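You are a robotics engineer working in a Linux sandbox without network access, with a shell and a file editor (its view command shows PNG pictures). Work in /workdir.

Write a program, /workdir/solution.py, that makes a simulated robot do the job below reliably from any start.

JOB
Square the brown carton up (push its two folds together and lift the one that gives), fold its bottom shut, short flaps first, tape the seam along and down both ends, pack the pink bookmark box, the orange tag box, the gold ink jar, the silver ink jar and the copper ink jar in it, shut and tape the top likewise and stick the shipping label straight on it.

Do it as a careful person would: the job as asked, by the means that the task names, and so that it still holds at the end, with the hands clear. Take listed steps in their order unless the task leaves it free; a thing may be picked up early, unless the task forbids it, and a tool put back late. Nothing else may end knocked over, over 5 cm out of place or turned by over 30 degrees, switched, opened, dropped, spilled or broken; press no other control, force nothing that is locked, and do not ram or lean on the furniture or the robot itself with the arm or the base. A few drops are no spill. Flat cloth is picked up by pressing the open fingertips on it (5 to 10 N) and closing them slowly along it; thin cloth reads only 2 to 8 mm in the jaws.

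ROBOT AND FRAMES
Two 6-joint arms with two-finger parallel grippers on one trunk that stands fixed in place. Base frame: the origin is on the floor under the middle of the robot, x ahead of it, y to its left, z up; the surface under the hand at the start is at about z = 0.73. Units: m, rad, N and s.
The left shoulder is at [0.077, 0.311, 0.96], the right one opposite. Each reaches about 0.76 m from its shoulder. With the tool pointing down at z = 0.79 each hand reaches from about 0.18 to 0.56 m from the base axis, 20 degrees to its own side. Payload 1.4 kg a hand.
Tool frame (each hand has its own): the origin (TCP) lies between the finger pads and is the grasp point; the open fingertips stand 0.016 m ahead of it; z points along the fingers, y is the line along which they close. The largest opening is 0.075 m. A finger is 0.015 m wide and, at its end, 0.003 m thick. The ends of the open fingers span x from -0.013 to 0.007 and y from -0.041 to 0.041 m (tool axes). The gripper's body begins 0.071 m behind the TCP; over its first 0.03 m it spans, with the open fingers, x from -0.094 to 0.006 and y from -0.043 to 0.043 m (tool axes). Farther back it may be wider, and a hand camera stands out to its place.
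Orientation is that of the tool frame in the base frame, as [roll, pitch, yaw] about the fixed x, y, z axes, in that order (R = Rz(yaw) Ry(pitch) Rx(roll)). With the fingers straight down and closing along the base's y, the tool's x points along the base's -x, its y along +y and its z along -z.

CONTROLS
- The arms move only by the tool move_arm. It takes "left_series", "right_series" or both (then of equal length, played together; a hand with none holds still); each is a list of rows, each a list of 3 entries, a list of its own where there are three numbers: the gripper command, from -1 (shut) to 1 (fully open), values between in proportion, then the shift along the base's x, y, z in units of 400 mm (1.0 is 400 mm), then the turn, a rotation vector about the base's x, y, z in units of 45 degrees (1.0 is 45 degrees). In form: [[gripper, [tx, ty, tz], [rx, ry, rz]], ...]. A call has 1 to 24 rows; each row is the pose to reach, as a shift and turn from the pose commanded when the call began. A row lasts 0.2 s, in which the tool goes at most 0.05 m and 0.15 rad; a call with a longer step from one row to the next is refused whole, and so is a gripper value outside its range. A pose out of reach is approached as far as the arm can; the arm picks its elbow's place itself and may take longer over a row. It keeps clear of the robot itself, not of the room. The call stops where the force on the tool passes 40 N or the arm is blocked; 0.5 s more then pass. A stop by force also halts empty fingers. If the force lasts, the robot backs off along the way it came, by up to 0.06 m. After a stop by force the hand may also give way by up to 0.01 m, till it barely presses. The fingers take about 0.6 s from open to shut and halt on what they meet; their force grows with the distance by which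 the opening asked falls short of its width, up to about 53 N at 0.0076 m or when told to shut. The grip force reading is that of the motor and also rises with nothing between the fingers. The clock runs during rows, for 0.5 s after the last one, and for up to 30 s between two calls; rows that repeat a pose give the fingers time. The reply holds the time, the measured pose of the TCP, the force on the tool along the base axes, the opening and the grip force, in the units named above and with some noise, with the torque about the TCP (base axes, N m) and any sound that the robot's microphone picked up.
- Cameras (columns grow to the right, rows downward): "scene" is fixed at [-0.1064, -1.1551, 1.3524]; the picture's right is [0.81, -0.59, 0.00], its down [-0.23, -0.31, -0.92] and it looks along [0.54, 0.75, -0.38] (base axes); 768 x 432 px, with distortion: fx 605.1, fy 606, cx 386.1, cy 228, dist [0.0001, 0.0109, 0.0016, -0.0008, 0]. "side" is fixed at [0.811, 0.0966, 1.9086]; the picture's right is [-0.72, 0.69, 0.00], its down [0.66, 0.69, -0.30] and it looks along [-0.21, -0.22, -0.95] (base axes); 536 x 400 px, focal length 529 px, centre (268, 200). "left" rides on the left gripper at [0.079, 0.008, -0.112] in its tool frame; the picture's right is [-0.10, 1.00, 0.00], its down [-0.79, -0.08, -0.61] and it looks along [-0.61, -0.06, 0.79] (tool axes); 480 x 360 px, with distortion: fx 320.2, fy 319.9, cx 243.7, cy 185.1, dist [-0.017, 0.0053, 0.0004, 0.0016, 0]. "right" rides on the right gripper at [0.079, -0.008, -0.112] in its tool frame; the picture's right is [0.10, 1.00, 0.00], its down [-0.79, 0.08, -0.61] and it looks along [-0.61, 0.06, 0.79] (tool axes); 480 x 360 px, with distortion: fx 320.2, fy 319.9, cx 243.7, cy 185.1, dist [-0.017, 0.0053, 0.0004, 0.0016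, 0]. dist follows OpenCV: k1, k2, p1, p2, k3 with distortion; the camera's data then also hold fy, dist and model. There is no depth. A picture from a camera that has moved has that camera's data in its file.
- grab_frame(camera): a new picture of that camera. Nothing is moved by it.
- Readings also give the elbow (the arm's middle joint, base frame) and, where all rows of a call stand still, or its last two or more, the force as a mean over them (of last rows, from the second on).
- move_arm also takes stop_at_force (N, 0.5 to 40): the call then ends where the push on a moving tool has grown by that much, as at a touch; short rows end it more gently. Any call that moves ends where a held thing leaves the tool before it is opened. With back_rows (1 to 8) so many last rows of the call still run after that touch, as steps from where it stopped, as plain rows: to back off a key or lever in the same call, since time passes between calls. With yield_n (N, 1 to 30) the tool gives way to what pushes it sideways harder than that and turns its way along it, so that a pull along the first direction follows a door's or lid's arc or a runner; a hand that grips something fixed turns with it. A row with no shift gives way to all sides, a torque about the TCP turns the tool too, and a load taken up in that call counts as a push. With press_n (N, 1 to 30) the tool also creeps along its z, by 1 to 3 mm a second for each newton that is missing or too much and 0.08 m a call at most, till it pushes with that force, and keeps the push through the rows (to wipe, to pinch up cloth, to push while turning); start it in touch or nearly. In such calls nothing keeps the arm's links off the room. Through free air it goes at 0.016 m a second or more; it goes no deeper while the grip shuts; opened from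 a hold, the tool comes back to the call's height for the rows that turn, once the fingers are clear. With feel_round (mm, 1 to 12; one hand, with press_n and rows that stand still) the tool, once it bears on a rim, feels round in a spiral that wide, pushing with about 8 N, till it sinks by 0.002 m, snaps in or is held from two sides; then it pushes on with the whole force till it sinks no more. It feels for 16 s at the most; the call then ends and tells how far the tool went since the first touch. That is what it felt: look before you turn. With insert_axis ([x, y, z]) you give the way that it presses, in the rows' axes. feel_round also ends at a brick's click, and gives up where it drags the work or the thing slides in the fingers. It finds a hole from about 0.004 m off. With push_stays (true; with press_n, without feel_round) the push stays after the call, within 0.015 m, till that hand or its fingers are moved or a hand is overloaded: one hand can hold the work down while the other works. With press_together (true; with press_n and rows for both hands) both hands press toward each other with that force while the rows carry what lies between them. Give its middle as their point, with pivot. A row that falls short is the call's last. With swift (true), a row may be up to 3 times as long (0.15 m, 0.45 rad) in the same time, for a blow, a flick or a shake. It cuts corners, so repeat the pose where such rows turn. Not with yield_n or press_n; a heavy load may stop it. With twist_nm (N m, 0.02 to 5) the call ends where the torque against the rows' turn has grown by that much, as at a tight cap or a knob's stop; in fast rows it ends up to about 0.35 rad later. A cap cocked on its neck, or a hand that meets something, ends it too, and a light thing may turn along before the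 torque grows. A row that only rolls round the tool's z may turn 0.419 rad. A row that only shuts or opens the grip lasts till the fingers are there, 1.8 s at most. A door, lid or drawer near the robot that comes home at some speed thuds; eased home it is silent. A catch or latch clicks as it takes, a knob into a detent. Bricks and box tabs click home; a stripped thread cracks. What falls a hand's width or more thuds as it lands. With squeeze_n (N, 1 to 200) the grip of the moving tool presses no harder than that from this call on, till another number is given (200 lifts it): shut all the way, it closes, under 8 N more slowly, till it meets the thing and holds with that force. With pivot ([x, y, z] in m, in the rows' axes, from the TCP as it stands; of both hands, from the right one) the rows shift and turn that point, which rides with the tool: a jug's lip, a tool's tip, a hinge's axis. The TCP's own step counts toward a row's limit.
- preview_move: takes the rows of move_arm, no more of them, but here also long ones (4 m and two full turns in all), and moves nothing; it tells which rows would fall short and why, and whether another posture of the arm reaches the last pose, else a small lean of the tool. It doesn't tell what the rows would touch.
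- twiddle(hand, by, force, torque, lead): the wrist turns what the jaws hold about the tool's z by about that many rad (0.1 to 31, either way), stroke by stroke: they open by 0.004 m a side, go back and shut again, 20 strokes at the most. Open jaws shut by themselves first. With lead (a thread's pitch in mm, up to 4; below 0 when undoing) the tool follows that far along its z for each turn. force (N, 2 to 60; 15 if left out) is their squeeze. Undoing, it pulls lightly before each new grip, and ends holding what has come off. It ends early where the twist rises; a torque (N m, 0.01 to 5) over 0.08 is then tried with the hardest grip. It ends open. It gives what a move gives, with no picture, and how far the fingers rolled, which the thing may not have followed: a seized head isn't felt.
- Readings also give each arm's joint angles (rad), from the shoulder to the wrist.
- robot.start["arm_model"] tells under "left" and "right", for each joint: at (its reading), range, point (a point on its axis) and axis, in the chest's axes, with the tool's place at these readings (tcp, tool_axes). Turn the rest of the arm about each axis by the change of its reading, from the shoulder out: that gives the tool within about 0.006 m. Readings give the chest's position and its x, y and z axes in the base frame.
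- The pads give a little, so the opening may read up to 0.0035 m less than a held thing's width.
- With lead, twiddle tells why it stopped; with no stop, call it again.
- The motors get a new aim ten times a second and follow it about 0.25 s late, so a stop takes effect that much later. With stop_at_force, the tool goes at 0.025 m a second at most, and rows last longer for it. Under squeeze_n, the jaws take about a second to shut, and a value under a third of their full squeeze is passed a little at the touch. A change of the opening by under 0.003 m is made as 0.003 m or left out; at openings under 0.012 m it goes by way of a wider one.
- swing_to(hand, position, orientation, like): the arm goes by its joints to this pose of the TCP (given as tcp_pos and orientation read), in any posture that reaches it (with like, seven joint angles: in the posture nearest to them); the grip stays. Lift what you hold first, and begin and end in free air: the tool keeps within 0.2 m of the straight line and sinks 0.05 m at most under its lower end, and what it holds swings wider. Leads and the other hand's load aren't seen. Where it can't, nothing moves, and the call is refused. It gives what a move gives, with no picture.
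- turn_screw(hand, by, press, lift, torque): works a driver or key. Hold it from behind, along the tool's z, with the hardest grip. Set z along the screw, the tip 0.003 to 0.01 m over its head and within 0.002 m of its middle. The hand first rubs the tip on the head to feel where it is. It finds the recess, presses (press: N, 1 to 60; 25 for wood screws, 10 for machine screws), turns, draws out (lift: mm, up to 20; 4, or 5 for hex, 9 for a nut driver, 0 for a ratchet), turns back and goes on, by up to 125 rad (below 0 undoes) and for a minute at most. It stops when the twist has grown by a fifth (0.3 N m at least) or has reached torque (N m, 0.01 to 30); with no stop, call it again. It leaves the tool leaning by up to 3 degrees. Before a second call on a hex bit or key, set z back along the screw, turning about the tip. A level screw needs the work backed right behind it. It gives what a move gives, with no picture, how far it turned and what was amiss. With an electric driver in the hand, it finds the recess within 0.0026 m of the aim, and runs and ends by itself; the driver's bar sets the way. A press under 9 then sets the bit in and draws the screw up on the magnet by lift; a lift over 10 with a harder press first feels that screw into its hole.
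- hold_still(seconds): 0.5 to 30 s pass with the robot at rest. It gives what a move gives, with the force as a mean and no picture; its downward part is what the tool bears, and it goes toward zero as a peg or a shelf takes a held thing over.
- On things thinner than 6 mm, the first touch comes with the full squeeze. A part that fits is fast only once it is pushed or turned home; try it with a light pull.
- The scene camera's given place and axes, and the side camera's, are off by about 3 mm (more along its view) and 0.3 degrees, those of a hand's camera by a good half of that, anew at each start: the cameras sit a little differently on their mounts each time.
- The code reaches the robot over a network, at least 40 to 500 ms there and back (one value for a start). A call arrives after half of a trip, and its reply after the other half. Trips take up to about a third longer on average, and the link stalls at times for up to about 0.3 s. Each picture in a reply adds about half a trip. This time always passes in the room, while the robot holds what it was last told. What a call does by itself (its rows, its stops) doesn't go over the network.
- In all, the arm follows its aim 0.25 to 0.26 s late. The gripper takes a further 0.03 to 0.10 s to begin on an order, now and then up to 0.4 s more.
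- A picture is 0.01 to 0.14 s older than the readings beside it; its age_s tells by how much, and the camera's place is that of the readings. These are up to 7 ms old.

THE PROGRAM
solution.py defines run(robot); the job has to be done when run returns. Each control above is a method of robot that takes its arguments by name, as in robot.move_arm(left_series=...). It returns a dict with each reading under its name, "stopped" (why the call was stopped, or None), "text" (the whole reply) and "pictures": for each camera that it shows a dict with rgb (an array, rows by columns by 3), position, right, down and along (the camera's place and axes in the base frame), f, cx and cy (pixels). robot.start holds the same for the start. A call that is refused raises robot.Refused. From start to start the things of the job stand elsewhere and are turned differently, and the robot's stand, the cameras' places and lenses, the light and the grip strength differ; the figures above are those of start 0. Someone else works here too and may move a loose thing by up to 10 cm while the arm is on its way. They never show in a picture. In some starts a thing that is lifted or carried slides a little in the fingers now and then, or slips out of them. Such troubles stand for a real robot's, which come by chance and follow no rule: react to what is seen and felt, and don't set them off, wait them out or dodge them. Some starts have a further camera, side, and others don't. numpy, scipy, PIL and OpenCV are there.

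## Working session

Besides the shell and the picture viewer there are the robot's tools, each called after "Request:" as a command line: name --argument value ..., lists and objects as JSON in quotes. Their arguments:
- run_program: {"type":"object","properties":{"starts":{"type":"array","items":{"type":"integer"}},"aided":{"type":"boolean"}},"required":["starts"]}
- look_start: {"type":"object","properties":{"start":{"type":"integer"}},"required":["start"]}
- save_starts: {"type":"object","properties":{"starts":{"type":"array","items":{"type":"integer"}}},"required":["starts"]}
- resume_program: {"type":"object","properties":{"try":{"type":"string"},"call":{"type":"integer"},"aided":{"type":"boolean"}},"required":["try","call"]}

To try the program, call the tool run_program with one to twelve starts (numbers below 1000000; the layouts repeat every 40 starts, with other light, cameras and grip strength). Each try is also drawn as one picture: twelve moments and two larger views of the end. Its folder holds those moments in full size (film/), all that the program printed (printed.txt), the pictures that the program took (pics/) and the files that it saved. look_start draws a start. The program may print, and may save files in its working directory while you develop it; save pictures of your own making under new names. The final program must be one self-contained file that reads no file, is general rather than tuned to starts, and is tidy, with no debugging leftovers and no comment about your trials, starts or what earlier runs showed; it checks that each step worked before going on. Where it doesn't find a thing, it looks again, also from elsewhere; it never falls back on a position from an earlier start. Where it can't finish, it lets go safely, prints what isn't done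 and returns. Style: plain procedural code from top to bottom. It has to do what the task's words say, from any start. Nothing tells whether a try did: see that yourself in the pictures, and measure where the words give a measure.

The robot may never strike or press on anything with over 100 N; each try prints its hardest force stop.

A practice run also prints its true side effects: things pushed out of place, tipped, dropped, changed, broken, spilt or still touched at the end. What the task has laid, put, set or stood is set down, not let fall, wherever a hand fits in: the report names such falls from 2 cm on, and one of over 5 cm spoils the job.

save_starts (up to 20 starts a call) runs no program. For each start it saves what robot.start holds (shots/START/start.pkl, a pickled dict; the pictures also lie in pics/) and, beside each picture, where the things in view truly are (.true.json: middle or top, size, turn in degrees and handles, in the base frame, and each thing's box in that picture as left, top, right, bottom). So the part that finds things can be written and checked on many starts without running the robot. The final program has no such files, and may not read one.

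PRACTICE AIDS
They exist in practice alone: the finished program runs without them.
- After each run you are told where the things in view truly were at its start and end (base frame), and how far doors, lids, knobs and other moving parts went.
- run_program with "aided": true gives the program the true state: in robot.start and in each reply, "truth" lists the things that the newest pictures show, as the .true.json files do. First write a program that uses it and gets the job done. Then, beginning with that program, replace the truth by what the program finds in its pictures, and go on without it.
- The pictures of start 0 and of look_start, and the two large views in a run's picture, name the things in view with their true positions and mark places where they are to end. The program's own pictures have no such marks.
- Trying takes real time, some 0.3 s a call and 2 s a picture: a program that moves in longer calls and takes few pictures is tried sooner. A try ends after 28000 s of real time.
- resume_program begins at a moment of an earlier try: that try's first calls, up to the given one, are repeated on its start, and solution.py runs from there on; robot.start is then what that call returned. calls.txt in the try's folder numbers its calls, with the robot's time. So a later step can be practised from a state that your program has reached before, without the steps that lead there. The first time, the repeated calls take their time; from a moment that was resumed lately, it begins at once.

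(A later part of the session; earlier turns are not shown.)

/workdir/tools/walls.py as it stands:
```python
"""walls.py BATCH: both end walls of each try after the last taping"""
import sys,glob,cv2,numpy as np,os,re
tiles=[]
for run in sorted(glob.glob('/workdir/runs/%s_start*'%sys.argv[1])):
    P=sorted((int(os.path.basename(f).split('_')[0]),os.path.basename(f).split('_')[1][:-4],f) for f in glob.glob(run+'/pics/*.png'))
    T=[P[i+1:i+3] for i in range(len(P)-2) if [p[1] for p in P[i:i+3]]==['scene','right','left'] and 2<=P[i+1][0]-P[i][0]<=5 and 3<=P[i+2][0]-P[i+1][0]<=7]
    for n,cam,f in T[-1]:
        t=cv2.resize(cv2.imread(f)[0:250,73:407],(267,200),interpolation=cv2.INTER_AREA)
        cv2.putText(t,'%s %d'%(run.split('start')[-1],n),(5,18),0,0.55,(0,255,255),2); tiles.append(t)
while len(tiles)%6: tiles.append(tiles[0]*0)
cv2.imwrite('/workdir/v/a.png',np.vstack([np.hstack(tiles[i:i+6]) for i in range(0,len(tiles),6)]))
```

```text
truly, at the end (base frame, m): brown carton middle [0.504, -0.153, 0.782], turned -48.0 degrees; pink bookmark box middle [0.486, -0.197, 0.749], turned -47.0 degrees; brown carton inside top [0.446, -0.204, 0.738], turned -48.0 degrees; orange tag box middle [0.452, -0.257, 0.753], turned -49.0 degrees; shipping label middle [0.466, -0.187, 0.835], turned -139.0 degrees; brown carton back top flap middle [0.42, -0.233, 0.833], turned to 89.8 degrees (shut 90.0, open 0.0); brown carton right top flap middle [0.496, -0.261, 0.829], turned to 89.7 degrees (shut 90.0, open 0.0); brown carton back wall middle [0.391, -0.258, 0.782], turned to 91.5 degrees (shut 90.0, open 0.0); red tape gun middle [0.49, -0.534, 0.759], turned 16.0 degrees; brown carton right wall middle [0.522, -0.289, 0.782], turned to 88.5 degrees (shut 90.0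, open 0.0); brown carton front top flap middle [0.475, -0.178, 0.833], turned to 90.0 degrees (shut 90.0, open 0.0); brown carton left top flap middle [0.399, -0.15, 0.827], turned to 92.9 degrees (shut 90.0, open 0.0); brown carton back bottom flap middle [0.42, -0.233, 0.732], turned to 90.0 degrees (shut 90.0, open 0.0); brown carton right bottom flap middle [0.496, -0.261, 0.735], turned to 89.7 degrees (shut 90.0, open 0.0); order tray middle [0.472, 0.153, 0.735], turned -89.0 degrees; brown carton left bottom flap middle [0.399, -0.15, 0.735], turned to 89.7 degrees (shut 90.0, open 0.0)
truly, parts that move: brown carton left bottom flap turns from 90 (shut) to 0 (open) degrees: 0 at the start, -0.8 to 96.9 on the way, 89.7 at the end; brown carton front bottom flap turns from 90 (shut) to 0 (open) degrees: 0 at the start, -4.8 to 90.3 on the way, 90 at the end; brown carton left wall turns from 90 (shut) to 0 (open) degrees: 2 at the start, 2 to 135 on the way, 88.5 at the end; brown carton back bottom flap turns from 90 (shut) to 0 (open) degrees: 0 at the start, -6 to 90.3 on the way, 90 at the end; brown carton right bottom flap turns from 90 (shut) to 0 (open) degrees: -0 at the start, -5.2 to 172 on the way, 89.7 at the end; brown carton back wall turns from 90 (shut) to 0 (open) degrees: 178 at the start, 45 to 178 on the way, 91.5 at the end; brown carton left top flap turns from 90 (shut) to 0 (open) degrees: 0 at the start, -0.9 to 172 on the way, 92.9 at the end; brown carton front top flap turns from 90 (shut) to 0 (open) degrees: 0 at the start, 0 to 90.3 on the way, 90 at the end
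While packing the gold ink jar: the gold ink jar was moved.
The carton is packed, taped and labelled.

start 523: the program ran to its end; ended at 1977 s after 889 calls; force stops 0; side effects: none; picture: runs/136_start523/film.png
truly, at the start (base frame, m): brown carton middle [0.407, -0.175, 0.732], turned -95.0 degrees; pink bookmark box middle [0.293, 0.115, 0.746], turned -91.0 degrees; brown carton inside top [0.363, -0.171, 0.808], turned -95.0 degrees; orange tag box middle [0.378, 0.114, 0.75], turned -91.0 degrees; gold ink jar middle [0.457, 0.178, 0.754], turned -91.0 degrees; silver ink jar middle [0.456, 0.114, 0.754], turned -91.0 degrees; copper ink jar middle [0.456, 0.05, 0.754], turned -91.0 degrees; shipping label middle [0.568, 0.048, 0.805], turned -95.0 degrees; brown carton left bottom flap middle [0.326, -0.132, 0.738], turned to 0.0 degrees (shut 90.0, open 0.0); brown carton front bottom flap middle [0.319, -0.166, 0.732], turned to 0.0 degrees (shut 90.0, open 0.0); order tray middle [0.373, 0.115, 0.735], turned -91.0 degrees; brown carton left wall middle [0.41, -0.14, 0.738], turned to 2.0 degrees (shut 90.0, open 0.0); brown carton back bottom flap middle [0.305, -0.316, 0.741], turned to 0.0 degrees (shut 90.0, open 0.0); brown carton left top flap middle [0.495, -0.148, 0.738], turned to 0.0 degrees (shut 90.0, open 0.0); brown carton back wall middle [0.393, -0.324, 0.741], turned to 178.0 degrees (shut 90.0, open 0.0); brown carton front top flap middle [0.496, -0.183, 0.732], turned to 0.0 degrees (shut 90.0, open 0.0)
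truly, at the end (base frame, m): brown carton middle [0.491, -0.157, 0.782], turned -51.0 degrees; pink bookmark box middle [0.474, -0.2, 0.749], turned 130.0 degrees; orange tag box middle [0.434, -0.251, 0.753], turned 129.0 degrees; gold ink jar middle [0.504, -0.247, 0.781], turned 49.0 degrees; silver ink jar middle [0.47, -0.21, 0.781], turned 54.0 degrees; copper ink jar middle [0.452, -0.271, 0.789], turned -179.0 degrees; shipping label middle [0.457, -0.19, 0.835], turned -141.0 degrees; brown carton back top flap middle [0.405, -0.234, 0.833], turned to 89.6 degrees (shut 90.0, open 0.0); brown carton right top flap middle [0.479, -0.265, 0.829], turned to 89.7 degrees (shut 90.0, open 0.0); brown carton back wall middle [0.376, -0.258, 0.782], turned to 92.2 degrees (shut 90.0, open 0.0); red tape gun middle [0.389, -0.589, 0.759], turned 12.0 degrees; brown carton right wall middle [0.504, -0.294, 0.782], turned to 87.8 degrees (shut 90.0, open 0.0); brown carton front top flap middle [0.462, -0.181, 0.833], turned to 89.7 degrees (shut 90.0, open 0.0); orange t-shirt middle [0.601, 0.353, 0.766], its own corners (two of the hem, then the upper outer ends) [[0.605, 0.274, 0.735], [0.597, 0.346, 0.735], [0.699, 0.403, 0.735], [0.524, 0.298, 0.735]], the middle of its top edge [0.623, 0.437, 0.739], 21% lying open; brown carton left top flap middle [0.388, -0.149, 0.827], turned to 93.4 degrees (shut 90.0, open 0.0); brown carton back bottom flap middle [0.405, -0.234, 0.732], turned to 90.0 degrees (shut 90.0, open 0.0)
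truly, parts that move: brown carton left bottom flap turns from 90 (shut) to 0 (open) degrees: 0 at the start, 0 to 98.4 on the way, 89.7 at the end; brown carton front bottom flap turns from 90 (shut) to 0 (open) degrees: 0 at the start, 0 to 90.3 on the way, 90 at the end; brown carton left wall turns from 90 (shut) to 0 (open) degrees: 2 at the start, 2 to 135 on the way, 87.8 at the end; brown carton back bottom flap turns from 90 (shut) to 0 (open) degrees: 0 at the start, -2.9 to 90.2 on the way, 90 at the end; brown carton left top flap turns from 90 (shut) to 0 (open) degrees: 0 at the start, -3.4 to 172 on the way, 93.4 at the end; brown carton back wall turns from 90 (shut) to 0 (open) degrees: 178 at the start, 45 to 178 on the way, 92.2 at the end; brown carton front top flap turns from 90 (shut) to 0 (open) degrees: 0 at the start, 0 to 90.3 on the way, 89.7 at the end; brown carton back top flap turns from 90 (shut) to 0 (open) degrees: 0 at the start, -1.8 to 90.1 on the way, 89.6 at the end
While shutting and taping the top: the tape does not take hold.
The carton is packed, taped and labelled.

start 524: the program ran to its end; ended at 1958 s after 988 calls; force stops 0; side effects: none; picture: runs/136_start524/film.png
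truly, at the start (base frame, m): brown carton middle [0.41, -0.155, 0.732], turned -90.0 degrees; pink bookmark box middle [0.335, 0.105, 0.746], turned -90.0 degrees; brown carton inside top [0.365, -0.155, 0.808], turned -90.0 degrees; orange tag box middle [0.42, 0.105, 0.75], turned -90.0 degrees; gold ink jar middle [0.498, 0.169, 0.754], turned -90.0 degrees; silver ink jar middle [0.498, 0.105, 0.754], turned -90.0 degrees; copper ink jar middle [0.498, 0.041, 0.754], turned -90.0 degrees; shipping label middle [0.627, 0.04, 0.805], turned -90.0 degrees; brown carton left bottom flap middle [0.325, -0.12, 0.738], turned to 0.0 degrees (shut 90.0, open 0.0); brown carton front bottom flap middle [0.321, -0.155, 0.732], turned to 0.0 degrees (shut 90.0, open 0.0); brown carton left wall middle [0.41, -0.12, 0.738], turned to 2.0 degrees (shut 90.0, open 0.0); brown carton back bottom flap middle [0.321, -0.305, 0.741], turned to 0.0 degrees (shut 90.0, open 0.0); brown carton back wall middle [0.41, -0.305, 0.741], turned to 178.0 degrees (shut 90.0, open 0.0); brown carton left top flap middle [0.495, -0.12, 0.738], turned to 0.0 degrees (shut 90.0, open 0.0); brown carton front top flap middle [0.499, -0.155, 0.732], turned to 0.0 degrees (shut 90.0, open 0.0); brown carton right bottom flap middle [0.325, -0.34, 0.734], turned to -0.0 degrees (shut 90.0, open 0.0)
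truly, at the end (base frame, m): brown carton middle [0.49, -0.149, 0.782], turned -46.0 degrees; pink bookmark box middle [0.472, -0.194, 0.749], turned -45.0 degrees; brown carton inside top [0.435, -0.202, 0.738], turned -46.0 degrees; orange tag box middle [0.437, -0.252, 0.753], turned 133.0 degrees; gold ink jar middle [0.504, -0.239, 0.781], turned -140.0 degrees; silver ink jar middle [0.468, -0.203, 0.781], turned 83.0 degrees; copper ink jar middle [0.457, -0.27, 0.789], turned -160.0 degrees; shipping label middle [0.457, -0.183, 0.835], turned -136.0 degrees; brown carton back top flap middle [0.409, -0.23, 0.833], turned to 90.0 degrees (shut 90.0, open 0.0); brown carton right top flap middle [0.487, -0.256, 0.829], turned to 89.9 degrees (shut 90.0, open 0.0); brown carton back wall middle [0.381, -0.257, 0.782], turned to 90.8 degrees (shut 90.0, open 0.0); red tape gun middle [0.475, -0.556, 0.759], turned 10.0 degrees; brown carton right wall middle [0.513, -0.283, 0.782], turned to 89.2 degrees (shut 90.0, open 0.0); brown carton front top flap middle [0.463, -0.175, 0.833], turned to 90.2 degrees (shut 90.0, open 0.0); brown carton left top flap middle [0.385, -0.149, 0.827], turned to 93.9 degrees (shut 90.0, open 0.0); brown carton back bottom flap middle [0.409, -0.23, 0.732], turned to 90.0 degrees (shut 90.0, open 0.0)
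truly, parts that move: brown carton left bottom flap turns from 90 (shut) to 0 (open) degrees: 0 at the start, -0.2 to 100.8 on the way, 89.7 at the end; brown carton front bottom flap turns from 90 (shut) to 0 (open) degrees: 0 at the start, 0 to 90.3 on the way, 90 at the end; brown carton left wall turns from 90 (shut) to 0 (open) degrees: 2 at the start, 2 to 135 on the way, 89.2 at the end; brown carton back bottom flap turns from 90 (shut) to 0 (open) degrees: 0 at the start, -1.9 to 90.3 on the way, 90 at the end; brown carton back wall turns from 90 (shut) to 0 (open) degrees: 178 at the start, 45 to 178 on the way, 90.8 at the end; brown carton left top flap turns from 90 (shut) to 0 (open) degrees: 0 at the start, -4.1 to 172 on the way, 93.9 at the end; brown carton front top flap turns from 90 (shut) to 0 (open) degrees: 0 at the start, 0 to 90.3 on the way, 90.2 at the end; brown carton right bottom flap turns from 90 (shut) to 0 (open) degrees: -0 at the start, -3.3 to 172 on the way, 89.8 at the end
While packing the pink bookmark box: the right arm was stopped on its way.
While packing the pink bookmark box: the pink bookmark box was moved.
While packing the pink bookmark box: the pink bookmark box was moved.
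While packing the silver ink jar: the silver ink jar slipped from the fingers.
While packing the silver ink jar: the silver ink jar was moved.
The carton is packed, taped and labelled.

start 525: the program ran to its end; ended at 1991 s after 924 calls; force stops 0; side effects: none; picture: runs/136_start525/film.png
truly, at the start (base frame, m): brown carton middle [0.422, -0.149, 0.732], turned -81.0 degrees; pink bookmark box middle [0.39, 0.114, 0.746], turned -92.0 degrees; brown carton inside top [0.378, -0.156, 0.808], turned -81.0 degrees; orange tag box middle [0.475, 0.111, 0.75], turned -92.0 degrees; gold ink jar middle [0.555, 0.172, 0.754], turned -92.0 degrees; silver ink jar middle [0.553, 0.108, 0.754], turned -92.0 degrees; copper ink jar middle [0.55, 0.044, 0.754], turned -92.0 degrees; shipping label middle [0.677, 0.04, 0.805], turned -90.0 degrees; brown carton left bottom flap middle [0.332, -0.128, 0.738], turned to 0.0 degrees (shut 90.0, open 0.0); brown carton front bottom flap middle [0.334, -0.163, 0.732], turned to 0.0 degrees (shut 90.0, open 0.0); brown carton left wall middle [0.416, -0.114, 0.738], turned to 2.0 degrees (shut 90.0, open 0.0); brown carton back bottom flap middle [0.358, -0.311, 0.741], turned to 0.0 degrees (shut 90.0, open 0.0); brown carton left top flap middle [0.5, -0.101, 0.738], turned to 0.0 degrees (shut 90.0, open 0.0); brown carton back wall middle [0.446, -0.297, 0.741], turned to 178.0 degrees (shut 90.0, open 0.0); brown carton right bottom flap middle [0.368, -0.345, 0.734], turned to -0.0 degrees (shut 90.0, open 0.0); brown carton front top flap middle [0.51, -0.135, 0.732], turned to 0.0 degrees (shut 90.0, open 0.0)
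truly, at the end (base frame, m): brown carton middle [0.51, -0.144, 0.782], turned -50.0 degrees; pink bookmark box middle [0.494, -0.191, 0.749], turned -49.0 degrees; brown carton inside top [0.451, -0.193, 0.738], turned -50.0 degrees; orange tag box middle [0.451, -0.247, 0.753], turned 129.0 degrees; gold ink jar middle [0.524, -0.241, 0.781], turned 75.0 degrees; copper ink jar middle [0.468, -0.262, 0.789], turned -178.0 degrees; shipping label middle [0.48, -0.177, 0.837], turned -140.0 degrees; brown carton back top flap middle [0.424, -0.221, 0.835], turned to 87.7 degrees (shut 90.0, open 0.0); brown carton right top flap middle [0.499, -0.252, 0.829], turned to 89.6 degrees (shut 90.0, open 0.0); brown carton back wall middle [0.395, -0.245, 0.782], turned to 91.6 degrees (shut 90.0, open 0.0); brown carton right wall middle [0.524, -0.28, 0.782], turned to 88.4 degrees (shut 90.0, open 0.0); red tape gun middle [0.525, -0.532, 0.759], turned -1.0 degrees; brown carton front top flap middle [0.481, -0.168, 0.834], turned to 87.9 degrees (shut 90.0, open 0.0); brown carton left top flap middle [0.406, -0.137, 0.827], turned to 93.0 degrees (shut 90.0, open 0.0); brown carton back bottom flap middle [0.424, -0.221, 0.732], turned to 90.0 degrees (shut 90.0, open 0.0); order tray middle [0.47, 0.111, 0.735], turned -92.0 degrees
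truly, parts that move: brown carton left bottom flap turns from 90 (shut) to 0 (open) degrees: 0 at the start, -0.8 to 97.1 on the way, 89.7 at the end; brown carton front bottom flap turns from 90 (shut) to 0 (open) degrees: 0 at the start, 0 to 90.3 on the way, 90 at the end; brown carton left wall turns from 90 (shut) to 0 (open) degrees: 2 at the start, 2 to 135 on the way, 88.4 at the end; brown carton back bottom flap turns from 90 (shut) to 0 (open) degrees: 0 at the start, -4.9 to 90.3 on the way, 90 at the end; brown carton left top flap turns from 90 (shut) to 0 (open) degrees: 0 at the start, -5 to 172 on the way, 93 at the end; brown carton back wall turns from 90 (shut) to 0 (open) degrees: 178 at the start, 45 to 178 on the way, 91.6 at the end; brown carton right bottom flap turns from 90 (shut) to 0 (open) degrees: -0 at the start, -2.6 to 172 on the way, 89.7 at the end; brown carton front top flap turns from 90 (shut) to 0 (open) degrees: 0 at the start, -2 to 90.3 on the way, 87.9 at the end
While shutting and taping the top: the tape does not take hold.
The carton is packed, taped and labelled.

start 526: the program ran to its end; ended at 1910 s after 867 calls; force stops 0; side effects: none; picture: runs/136_start526/film.png
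truly, at the start (base frame, m): brown carton middle [0.389, -0.191, 0.732], turned -59.0 degrees; pink bookmark box middle [0.33, 0.063, 0.746], turned -89.0 degrees; brown carton inside top [0.351, -0.214, 0.808], turned -59.0 degrees; orange tag box middle [0.414, 0.065, 0.75], turned -89.0 degrees; gold ink jar middle [0.491, 0.131, 0.754], turned -89.0 degrees; silver ink jar middle [0.492, 0.067, 0.754], turned -89.0 degrees; copper ink jar middle [0.494, 0.003, 0.754], turned -89.0 degrees; shipping label middle [0.602, -0.019, 0.805], turned -83.0 degrees; brown carton left bottom flap middle [0.298, -0.205, 0.738], turned to 0.0 degrees (shut 90.0, open 0.0); brown carton left wall middle [0.371, -0.161, 0.738], turned to 2.0 degrees (shut 90.0, open 0.0); brown carton front bottom flap middle [0.313, -0.237, 0.732], turned to 0.0 degrees (shut 90.0, open 0.0); brown carton left top flap middle [0.444, -0.118, 0.738], turned to 0.0 degrees (shut 90.0, open 0.0); brown carton front top flap middle [0.465, -0.146, 0.732], turned to 0.0 degrees (shut 90.0, open 0.0); brown carton back bottom flap middle [0.39, -0.366, 0.741], turned to 0.0 degrees (shut 90.0, open 0.0); brown carton back wall middle [0.466, -0.32, 0.741], turned to 178.0 degrees (shut 90.0, open 0.0); brown carton right bottom flap middle [0.411, -0.394, 0.734], turned to -0.0 degrees (shut 90.0, open 0.0)
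truly, at the end (base frame, m): brown carton middle [0.525, -0.156, 0.782], turned -58.0 degrees; pink bookmark box middle [0.495, -0.193, 0.749], turned 122.0 degrees; brown carton inside top [0.459, -0.196, 0.738], turned -58.0 degrees; orange tag box middle [0.453, -0.243, 0.753], turned -58.0 degrees; gold ink jar middle [0.52, -0.245, 0.781], turned 161.0 degrees; silver ink jar middle [0.494, -0.198, 0.781], turned 16.0 degrees; shipping label middle [0.485, -0.179, 0.835], turned -148.0 degrees; brown carton right top flap middle [0.498, -0.258, 0.829], turned to 89.9 degrees (shut 90.0, open 0.0); brown carton back top flap middle [0.426, -0.216, 0.833], turned to 89.9 degrees (shut 90.0, open 0.0); brown carton back wall middle [0.393, -0.236, 0.782], turned to 89.8 degrees (shut 90.0, open 0.0); brown carton right wall middle [0.518, -0.291, 0.782], turned to 90.2 degrees (shut 90.0, open 0.0); red tape gun middle [0.479, -0.605, 0.759], turned -2.0 degrees; brown carton front top flap middle [0.492, -0.176, 0.833], turned to 90.2 degrees (shut 90.0, open 0.0); brown carton right bottom flap middle [0.498, -0.258, 0.735], turned to 89.7 degrees (shut 90.0, open 0.0); brown carton left top flap middle [0.42, -0.133, 0.828], turned to 92.4 degrees (shut 90.0, open 0.0); brown carton back bottom flap middle [0.426, -0.216, 0.732], turned to 90.0 degrees (shut 90.0, open 0.0)
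truly, parts that move: brown carton left bottom flap turns from 90 (shut) to 0 (open) degrees: 0 at the start, -1.8 to 99.8 on the way, 89.7 at the end; brown carton left wall turns from 90 (shut) to 0 (open) degrees: 2 at the start, 2 to 135 on the way, 90.2 at the end; brown carton front bottom flap turns from 90 (shut) to 0 (open) degrees: 0 at the start, 0 to 90.3 on the way, 90 at the end; brown carton left top flap turns from 90 (shut) to 0 (open) degrees: 0 at the start, -5.3 to 172 on the way, 92.4 at the end; brown carton front top flap turns from 90 (shut) to 0 (open) degrees: 0 at the start, 0 to 90.3 on the way, 90.2 at the end; brown carton back bottom flap turns from 90 (shut) to 0 (open) degrees: 0 at the start, -5.3 to 90.3 on the way, 90 at the end; brown carton back wall turns from 90 (shut) to 0 (open) degrees: 178 at the start, 45 to 178 on the way, 89.8 at the end; brown carton right bottom flap turns from 90 (shut) to 0 (open) degrees: -0 at the start, -5.3 to 172 on the way, 89.7 at the end
While packing the silver ink jar: the silver ink jar was moved.
The carton is packed, taped and labelled.

start 527: the program ran to its end; ended at 1811 s after 855 calls; force stops 0; side effects: none; picture: runs/136_start527/film.png
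truly, at the start (base frame, m): brown carton middle [0.464, -0.151, 0.732], turned -102.0 degrees; pink bookmark box middle [0.335, 0.105, 0.746], turned -90.0 degrees; brown carton inside top [0.42, -0.142, 0.808], turned -102.0 degrees; orange tag box middle [0.42, 0.105, 0.75], turned -90.0 degrees; gold ink jar middle [0.498, 0.169, 0.754], turned -90.0 degrees; silver ink jar middle [0.498, 0.105, 0.754], turned -90.0 degrees; copper ink jar middle [0.498, 0.041, 0.754], turned -90.0 degrees; shipping label middle [0.627, 0.04, 0.805], turned -90.0 degrees; brown carton front bottom flap middle [0.377, -0.133, 0.732], turned to 0.0 degrees (shut 90.0, open 0.0); brown carton left bottom flap middle [0.388, -0.099, 0.738], turned to 0.0 degrees (shut 90.0, open 0.0); order tray middle [0.415, 0.105, 0.735], turned -90.0 degrees; brown carton back bottom flap middle [0.347, -0.28, 0.741], turned to 0.0 degrees (shut 90.0, open 0.0); brown carton left wall middle [0.471, -0.116, 0.738], turned to 2.0 degrees (shut 90.0, open 0.0); brown carton back wall middle [0.434, -0.298, 0.741], turned to 178.0 degrees (shut 90.0, open 0.0); brown carton right bottom flap middle [0.344, -0.315, 0.734], turned to -0.0 degrees (shut 90.0, open 0.0); brown carton right wall middle [0.427, -0.332, 0.734], turned to 2.0 degrees (shut 90.0, open 0.0)
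truly, at the end (base frame, m): brown carton middle [0.486, -0.143, 0.782], turned -45.0 degrees; pink bookmark box middle [0.466, -0.182, 0.749], turned 136.0 degrees; brown carton inside top [0.432, -0.198, 0.738], turned -45.0 degrees; orange tag box middle [0.431, -0.24, 0.753], turned 133.0 degrees; gold ink jar middle [0.503, -0.227, 0.781], turned -50.0 degrees; silver ink jar middle [0.468, -0.193, 0.781], turned 121.0 degrees; copper ink jar middle [0.456, -0.254, 0.789], turned -172.0 degrees; shipping label middle [0.447, -0.178, 0.835], turned -135.0 degrees; brown carton back top flap middle [0.405, -0.225, 0.833], turned to 90.0 degrees (shut 90.0, open 0.0); brown carton right top flap middle [0.484, -0.25, 0.829], turned to 89.9 degrees (shut 90.0, open 0.0); brown carton back wall middle [0.378, -0.252, 0.782], turned to 90.3 degrees (shut 90.0, open 0.0); red tape gun middle [0.473, -0.556, 0.759], turned 10.0 degrees; brown carton right wall middle [0.511, -0.277, 0.782], turned to 89.7 degrees (shut 90.0, open 0.0); brown carton front top flap middle [0.459, -0.17, 0.833], turned to 90.2 degrees (shut 90.0, open 0.0); brown carton left top flap middle [0.38, -0.146, 0.827], turned to 93.0 degrees (shut 90.0, open 0.0); brown carton back bottom flap middle [0.405, -0.225, 0.732], turned to 90.0 degrees (shut 90.0, open 0.0)
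truly, parts that move: brown carton front bottom flap turns from 90 (shut) to 0 (open) degrees: 0 at the start, 0 to 90.3 on the way, 90 at the end; brown carton left bottom flap turns from 90 (shut) to 0 (open) degrees: 0 at the start, -1 to 100.9 on the way, 89.7 at the end; brown carton back bottom flap turns from 90 (shut) to 0 (open) degrees: 0 at the start, -5.2 to 90.3 on the way, 90 at the end; brown carton left wall turns from 90 (shut) to 0 (open) degrees: 2 at the start, 2 to 135 on the way, 89.7 at the end; brown carton back wall turns from 90 (shut) to 0 (open) degrees: 178 at the start, 45 to 178 on the way, 90.3 at the end; brown carton right bottom flap turns from 90 (shut) to 0 (open) degrees: -0 at the start, -2.4 to 172 on the way, 89.7 at the end; brown carton right wall turns from 90 (shut) to 0 (open) degrees: 2 at the start, 2 to 135 on the way, 89.7 at the end; brown carton left top flap turns from 90 (shut) to 0 (open) degrees: 0 at the start, -4.7 to 172 on the way, 93 at the end
The carton is packed, taped and labelled.

start 528: the program ran to its end; ended at 2009 s after 994 calls; force stops 0; side effects: none; picture: runs/136_start528/film.png
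truly, at the start (base frame, m): brown carton middle [0.433, -0.097, 0.732], turned -64.0 degrees; pink bookmark box middle [0.385, 0.155, 0.746], turned -90.0 degrees; brown carton inside top [0.393, -0.116, 0.808], turned -64.0 degrees; orange tag box middle [0.47, 0.155, 0.75], turned -90.0 degrees; gold ink jar middle [0.548, 0.219, 0.754], turned -90.0 degrees; silver ink jar middle [0.548, 0.155, 0.754], turned -90.0 degrees; copper ink jar middle [0.548, 0.091, 0.754], turned -90.0 degrees; shipping label middle [0.677, 0.09, 0.805], turned -90.0 degrees; brown carton left bottom flap middle [0.341, -0.102, 0.738], turned to 0.0 degrees (shut 90.0, open 0.0); brown carton front bottom flap middle [0.353, -0.136, 0.732], turned to 0.0 degrees (shut 90.0, open 0.0); brown carton left wall middle [0.417, -0.065, 0.738], turned to 2.0 degrees (shut 90.0, open 0.0); order tray middle [0.465, 0.155, 0.735], turned -90.0 degrees; brown carton left top flap middle [0.493, -0.028, 0.738], turned to 0.0 degrees (shut 90.0, open 0.0); brown carton front top flap middle [0.512, -0.058, 0.732], turned to 0.0 degrees (shut 90.0, open 0.0); brown carton back bottom flap middle [0.419, -0.27, 0.741], turned to 0.0 degrees (shut 90.0, open 0.0); brown carton back wall middle [0.499, -0.231, 0.741], turned to 178.0 degrees (shut 90.0, open 0.0)
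truly, at the end (base frame, m): brown carton middle [0.516, -0.159, 0.782], turned -45.0 degrees; pink bookmark box middle [0.5, -0.204, 0.749], turned -45.0 degrees; brown carton inside top [0.461, -0.213, 0.738], turned -45.0 degrees; orange tag box middle [0.476, -0.274, 0.753], turned -47.0 degrees; gold ink jar middle [0.534, -0.246, 0.781], turned -154.0 degrees; silver ink jar middle [0.497, -0.208, 0.781], turned -120.0 degrees; copper ink jar middle [0.484, -0.273, 0.789], turned 173.0 degrees; shipping label middle [0.485, -0.192, 0.835], turned -134.0 degrees; brown carton back top flap middle [0.435, -0.242, 0.833], turned to 89.9 degrees (shut 90.0, open 0.0); brown carton back wall middle [0.408, -0.269, 0.782], turned to 90.8 degrees (shut 90.0, open 0.0); brown carton right top flap middle [0.514, -0.266, 0.829], turned to 89.8 degrees (shut 90.0, open 0.0); brown carton right wall middle [0.541, -0.293, 0.782], turned to 89.2 degrees (shut 90.0, open 0.0); brown carton left top flap middle [0.41, -0.161, 0.828], turned to 91.7 degrees (shut 90.0, open 0.0); brown carton front top flap middle [0.489, -0.186, 0.833], turned to 90.2 degrees (shut 90.0, open 0.0); red tape gun middle [0.534, -0.534, 0.759], turned 15.0 degrees; brown carton back bottom flap middle [0.435, -0.242, 0.732], turned to 90.0 degrees (shut 90.0, open 0.0)
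truly, parts that move: brown carton left bottom flap turns from 90 (shut) to 0 (open) degrees: 0 at the start, -2.2 to 98.5 on the way, 89.7 at the end; brown carton front bottom flap turns from 90 (shut) to 0 (open) degrees: 0 at the start, -0.2 to 90.3 on the way, 90 at the end; brown carton left wall turns from 90 (shut) to 0 (open) degrees: 2 at the start, 2 to 135 on the way, 89.2 at the end; brown carton left top flap turns from 90 (shut) to 0 (open) degrees: 0 at the start, -3 to 172 on the way, 91.7 at the end; brown carton front top flap turns from 90 (shut) to 0 (open) degrees: 0 at the start, 0 to 90.3 on the way, 90.2 at the end; brown carton back bottom flap turns from 90 (shut) to 0 (open) degrees: 0 at the start, -2.7 to 90.3 on the way, 90 at the end; brown carton back wall turns from 90 (shut) to 0 (open) degrees: 178 at the start, 45 to 178 on the way, 90.8 at the end; brown carton right bottom flap turns from 90 (shut) to 0 (open) degrees: -0 at the start, -3.9 to 172 on the way, 90.3 at the end
While packing the orange tag box: the orange tag box slipped from the fingers.
While shutting and taping the top: the tape tore.
The carton is packed, taped and labelled.

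start 529: the program ran to its end; ended at 1831 s after 929 calls; force stops 0; side effects: none; picture: runs/136_start529/film.png
truly, at the start (base frame, m): brown carton middle [0.491, -0.144, 0.732], turned -88.0 degrees; pink bookmark box middle [0.393, 0.133, 0.746], turned -88.0 degrees; brown carton inside top [0.446, -0.146, 0.808], turned -88.0 degrees; orange tag box middle [0.478, 0.136, 0.75], turned -88.0 degrees; gold ink jar middle [0.554, 0.203, 0.754], turned -88.0 degrees; silver ink jar middle [0.556, 0.139, 0.754], turned -88.0 degrees; copper ink jar middle [0.558, 0.075, 0.754], turned -88.0 degrees; shipping label middle [0.649, 0.086, 0.805], turned -90.0 degrees; brown carton left bottom flap middle [0.404, -0.113, 0.738], turned to 0.0 degrees (shut 90.0, open 0.0); brown carton front bottom flap middle [0.402, -0.148, 0.732], turned to 0.0 degrees (shut 90.0, open 0.0); brown carton left wall middle [0.489, -0.109, 0.738], turned to 2.0 degrees (shut 90.0, open 0.0); brown carton back bottom flap middle [0.408, -0.298, 0.741], turned to 0.0 degrees (shut 90.0, open 0.0); brown carton right bottom flap middle [0.413, -0.333, 0.734], turned to -0.0 degrees (shut 90.0, open 0.0); brown carton back wall middle [0.497, -0.294, 0.741], turned to 178.0 degrees (shut 90.0, open 0.0); brown carton left top flap middle [0.574, -0.106, 0.738], turned to 0.0 degrees (shut 90.0, open 0.0); brown carton front top flap middle [0.579, -0.141, 0.732], turned to 0.0 degrees (shut 90.0, open 0.0)
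truly, at the end (base frame, m): brown carton middle [0.512, -0.139, 0.782], turned -51.0 degrees; pink bookmark box middle [0.491, -0.181, 0.749], turned -50.0 degrees; brown carton inside top [0.452, -0.188, 0.738], turned -51.0 degrees; orange tag box middle [0.455, -0.24, 0.753], turned -51.0 degrees; gold ink jar middle [0.525, -0.234, 0.781], turned 79.0 degrees; silver ink jar middle [0.488, -0.19, 0.781], turned 86.0 degrees; copper ink jar middle [0.47, -0.255, 0.789], turned 66.0 degrees; shipping label middle [0.48, -0.168, 0.835], turned -139.0 degrees; brown carton back top flap middle [0.425, -0.216, 0.833], turned to 90.0 degrees (shut 90.0, open 0.0); brown carton right top flap middle [0.5, -0.247, 0.829], turned to 89.9 degrees (shut 90.0, open 0.0); brown carton back wall middle [0.396, -0.24, 0.782], turned to 91.7 degrees (shut 90.0, open 0.0); red tape gun middle [0.516, -0.532, 0.759], turned 15.0 degrees; brown carton right wall middle [0.525, -0.276, 0.782], turned to 88.3 degrees (shut 90.0, open 0.0); brown carton front top flap middle [0.482, -0.164, 0.833], turned to 90.2 degrees (shut 90.0, open 0.0); brown carton left top flap middle [0.408, -0.132, 0.828], turned to 92.1 degrees (shut 90.0, open 0.0); brown carton back bottom flap middle [0.425, -0.216, 0.732], turned to 90.0 degrees (shut 90.0, open 0.0)
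truly, parts that move: brown carton left bottom flap turns from 90 (shut) to 0 (open) degrees: 0 at the start, -1.9 to 100.5 on the way, 89.7 at the end; brown carton front bottom flap turns from 90 (shut) to 0 (open) degrees: 0 at the start, 0 to 90.3 on the way, 90 at the end; brown carton left wall turns from 90 (shut) to 0 (open) degrees: 2 at the start, 2 to 135 on the way, 88.3 at the end; brown carton back bottom flap turns from 90 (shut) to 0 (open) degrees: 0 at the start, -6.5 to 90.2 on the way, 90 at the end; brown carton right bottom flap turns from 90 (shut) to 0 (open) degrees: -0 at the start, -5.1 to 172 on the way, 89.7 at the end; brown carton back wall turns from 90 (shut) to 0 (open) degrees: 178 at the start, 45 to 178 on the way, 91.7 at the end; brown carton left top flap turns from 90 (shut) to 0 (open) degrees: 0 at the start, -5 to 172 on the way, 92.1 at the end; brown carton front top flap turns from 90 (shut) to 0 (open) degrees: 0 at the start, -2.1 to 90.3 on the way, 90.2 at the end
While packing the orange tag box: the orange tag box was moved.
The carton is packed, taped and labelled.

start 530: the program ran to its end; ended at 2003 s after 1070 calls; force stops 0; side effects: none; picture: runs/136_start530/film.png
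truly, at the start (base frame, m): brown carton middle [0.409, -0.17, 0.732], turned -84.0 degrees; pink bookmark box middle [0.343, 0.115, 0.746], turned -91.0 degrees; brown carton inside top [0.365, -0.174, 0.808], turned -84.0 degrees; orange tag box middle [0.428, 0.114, 0.75], turned -91.0 degrees; gold ink jar middle [0.507, 0.176, 0.754], turned -91.0 degrees; silver ink jar middle [0.506, 0.112, 0.754], turned -91.0 degrees; copper ink jar middle [0.505, 0.048, 0.754], turned -91.0 degrees; shipping label middle [0.64, 0.039, 0.805], turned -92.0 degrees; brown carton left bottom flap middle [0.321, -0.143, 0.738], turned to 0.0 degrees (shut 90.0, open 0.0); brown carton front bottom flap middle [0.321, -0.179, 0.732], turned to 0.0 degrees (shut 90.0, open 0.0); brown carton left wall middle [0.406, -0.135, 0.738], turned to 2.0 degrees (shut 90.0, open 0.0); brown carton left top flap middle [0.49, -0.127, 0.738], turned to 0.0 degrees (shut 90.0, open 0.0); brown carton back bottom flap middle [0.335, -0.328, 0.741], turned to 0.0 degrees (shut 90.0, open 0.0); brown carton front top flap middle [0.498, -0.161, 0.732], turned to 0.0 degrees (shut 90.0, open 0.0); brown carton back wall middle [0.424, -0.319, 0.741], turned to 178.0 degrees (shut 90.0, open 0.0); brown carton right bottom flap middle [0.343, -0.362, 0.734], turned to -0.0 degrees (shut 90.0, open 0.0)
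truly, at the end (base frame, m): pink bookmark box middle [0.476, -0.191, 0.749], turned -46.0 degrees; silver ink jar middle [0.471, -0.201, 0.781], turned 57.0 degrees; shipping label middle [0.46, -0.175, 0.835], turned -137.0 degrees; brown carton back top flap middle [0.408, -0.224, 0.833], turned to 90.1 degrees (shut 90.0, open 0.0); brown carton right top flap middle [0.487, -0.253, 0.829], turned to 89.9 degrees (shut 90.0, open 0.0); brown carton back wall middle [0.38, -0.25, 0.782], turned to 89.6 degrees (shut 90.0, open 0.0); red tape gun middle [0.463, -0.574, 0.759], turned 0.0 degrees; brown carton right wall middle [0.512, -0.281, 0.782], turned to 90.4 degrees (shut 90.0, open 0.0); brown carton front top flap middle [0.466, -0.173, 0.833], turned to 90.2 degrees (shut 90.0, open 0.0); brown carton left top flap middle [0.387, -0.145, 0.828], turned to 91.4 degrees (shut 90.0, open 0.0); brown carton back bottom flap middle [0.408, -0.224, 0.732], turned to 90.0 degrees (shut 90.0, open 0.0); orange t-shirt middle [0.651, 0.353, 0.766], its own corners (two of the hem, then the upper outer ends) [[0.655, 0.274, 0.735], [0.647, 0.346, 0.735], [0.749, 0.402, 0.735], [0.574, 0.298, 0.735]], the middle of its top edge [0.674, 0.437, 0.739], 21% lying open; order tray middle [0.423, 0.114, 0.735], turned -91.0 degrees; shirt basket middle [0.66, 0.35, 0.772], turned 0.0 degrees; brown carton left wall middle [0.361, -0.116, 0.782], turned to 90.4 degrees (shut 90.0, open 0.0)
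truly, parts that move: brown carton left bottom flap turns from 90 (shut) to 0 (open) degrees: 0 at the start, -1.4 to 94.2 on the way, 89.7 at the end; brown carton front bottom flap turns from 90 (shut) to 0 (open) degrees: 0 at the start, -1.6 to 90.3 on the way, 90 at the end; brown carton left wall turns from 90 (shut) to 0 (open) degrees: 2 at the start, 2 to 135 on the way, 90.4 at the end; brown carton left top flap turns from 90 (shut) to 0 (open) degrees: 0 at the start, -4.6 to 172 on the way, 91.4 at the end; brown carton back bottom flap turns from 90 (shut) to 0 (open) degrees: 0 at the start, -2.1 to 90.3 on the way, 90 at the end; brown carton front top flap turns from 90 (shut) to 0 (open) degrees: 0 at the start, -0.4 to 90.3 on the way, 90.2 at the end; brown carton back wall turns from 90 (shut) to 0 (open) degrees: 178 at the start, 45 to 178 on the way, 89.6 at the end; brown carton right bottom flap turns from 90 (shut) to 0 (open) degrees: -0 at the start, -4.5 to 172 on the way, 89.7 at the end
While shutting and taping the bottom: the tape gun slipped from the fingers.
While shutting and taping the bottom: the right arm was stopped on its way.
While packing the copper ink jar: the copper ink jar slipped from the fingers.
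While shutting and taping the top: the tape gun slipped from the fingers.
The carton is packed, taped and labelled.

start 531: the program ran to its end; ended at 1682 s after 806 calls; force stops 0; side effects: none; picture: runs/136_start531/film.png
truly, at the start (base frame, m): pink bookmark box middle [0.289, 0.049, 0.746], turned -93.0 degrees; brown carton inside top [0.28, -0.253, 0.808], turned -78.0 degrees; orange tag box middle [0.374, 0.044, 0.75], turned -93.0 degrees; gold ink jar middle [0.455, 0.103, 0.754], turned -93.0 degrees; silver ink jar middle [0.452, 0.039, 0.754], turned -93.0 degrees; copper ink jar middle [0.448, -0.025, 0.754], turned -93.0 degrees; shipping label middle [0.566, -0.001, 0.805], turned -104.0 degrees; brown carton left wall middle [0.317, -0.21, 0.738], turned to 2.0 degrees (shut 90.0, open 0.0); brown carton left bottom flap middle [0.234, -0.227, 0.738], turned to 0.0 degrees (shut 90.0, open 0.0); brown carton front bottom flap middle [0.237, -0.263, 0.732], turned to 0.0 degrees (shut 90.0, open 0.0); brown carton left top flap middle [0.4, -0.192, 0.738], turned to 0.0 degrees (shut 90.0, open 0.0); brown carton front top flap middle [0.411, -0.226, 0.732], turned to 0.0 degrees (shut 90.0, open 0.0); brown carton back wall middle [0.355, -0.391, 0.741], turned to 178.0 degrees (shut 90.0, open 0.0); brown carton back bottom flap middle [0.268, -0.409, 0.741], turned to 0.0 degrees (shut 90.0, open 0.0); brown carton back top flap middle [0.442, -0.373, 0.741], turned to 0.0 degrees (shut 90.0, open 0.0); orange t-shirt middle [0.601, 0.303, 0.766], its own corners (two of the hem, then the upper outer ends) [[0.605, 0.224, 0.735], [0.597, 0.296, 0.735], [0.699, 0.352, 0.735], [0.524, 0.248, 0.735]], the middle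 of its top edge [0.624, 0.387, 0.739], 21% lying open
truly, at the end (base frame, m): brown carton middle [0.5, -0.164, 0.782], turned -53.0 degrees; pink bookmark box middle [0.474, -0.202, 0.749], turned 128.0 degrees; orange tag box middle [0.437, -0.261, 0.753], turned 125.0 degrees; gold ink jar middle [0.506, -0.253, 0.781], turned 164.0 degrees; silver ink jar middle [0.471, -0.207, 0.781], turned -175.0 degrees; copper ink jar middle [0.455, -0.275, 0.789], turned -154.0 degrees; shipping label middle [0.46, -0.197, 0.835], turned -144.0 degrees; brown carton back top flap middle [0.411, -0.238, 0.833], turned to 89.9 degrees (shut 90.0, open 0.0); brown carton right top flap middle [0.483, -0.272, 0.829], turned to 89.9 degrees (shut 90.0, open 0.0); brown carton back wall middle [0.381, -0.261, 0.782], turned to 92.5 degrees (shut 90.0, open 0.0); brown carton right wall middle [0.507, -0.302, 0.782], turned to 87.5 degrees (shut 90.0, open 0.0); red tape gun middle [0.425, -0.615, 0.759], turned 9.0 degrees; brown carton front top flap middle [0.469, -0.187, 0.833], turned to 90.2 degrees (shut 90.0, open 0.0); orange t-shirt middle [0.601, 0.303, 0.766], its own corners (two of the hem, then the upper outer ends) [[0.605, 0.224, 0.735], [0.597, 0.296, 0.735], [0.699, 0.352, 0.735], [0.524, 0.248, 0.735]], the middle of its top edge [0.624, 0.387, 0.739], 21% lying open; brown carton left top flap middle [0.397, -0.153, 0.826], turned to 94.4 degrees (shut 90.0, open 0.0); brown carton back bottom flap middle [0.411, -0.238, 0.732], turned to 90.0 degrees (shut 90.0, open 0.0)
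truly, parts that move: brown carton left wall turns from 90 (shut) to 0 (open) degrees: 2 at the start, 2 to 135 on the way, 87.5 at the end; brown carton left bottom flap turns from 90 (shut) to 0 (open) degrees: 0 at the start, -0.9 to 101.5 on the way, 89.7 at the end; brown carton front bottom flap turns from 90 (shut) to 0 (open) degrees: 0 at the start, 0 to 90.3 on the way, 90 at the end; brown carton left top flap turns from 90 (shut) to 0 (open) degrees: 0 at the start, -3.3 to 172 on the way, 94.4 at the end; brown carton front top flap turns from 90 (shut) to 0 (open) degrees: 0 at the start, 0 to 90.4 on the way, 90.2 at the end; brown carton back wall turns from 90 (shut) to 0 (open) degrees: 178 at the start, 45 to 178 on the way, 92.5 at the end; brown carton back bottom flap turns from 90 (shut) to 0 (open) degrees: 0 at the start, -4.4 to 90.2 on the way, 90 at the end; brown carton back top flap turns from 90 (shut) to 0 (open) degrees: 0 at the start, -1 to 90.2 on the way, 89.9 at the end
The carton is packed, taped and labelled.
```

```bash
cd /workdir; grep -n "log(\|mark(\|truth" solution.py; cat tools/ends.py | head -30; python3 tools/ends.py 136; cp v/a.png v/ends136.png; python3 tools/walls.py 136; cp v/a.png v/walls136.png
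```

```text
730:                hues=np.log(soft[..., :2] / soft[..., 1:]), glare=ramp(soft[..., 0], 240, 258),
780:            like = np.log(light) / 0.4 - np.maximum(np.hypot(a, b) - 0.15, 0) / 0.1
2548:    blue = cv2.morphologyEx(np.log(np.maximum(view['look'] @ vec(1, -1 / 9, -1 / 3), 1)), cv2.MORPH_CLOSE, np.ones((7, 7)))
"""ends.py BATCH: end frame of each try, cut round the carton"""
import sys,glob,cv2,numpy as np,os
tiles=[]
for run in sorted(glob.glob('/workdir/runs/%s_start*'%sys.argv[1])):
    a=cv2.imread(sorted(glob.glob(run+'/film/*'))[-1])
    t=cv2.resize(a[140:320,170:410],(400,300),interpolation=cv2.INTER_CUBIC)
    cv2.putText(t,run.split('start')[-1],(5,20),0,0.7,(0,255,255),2); tiles.append(t)
while len(tiles)%4: tiles.append(tiles[0]*0)
cv2.imwrite('/workdir/v/a.png',np.vstack([np.hstack(tiles[i:i+4]) for i in range(0,len(tiles),4)]))
```

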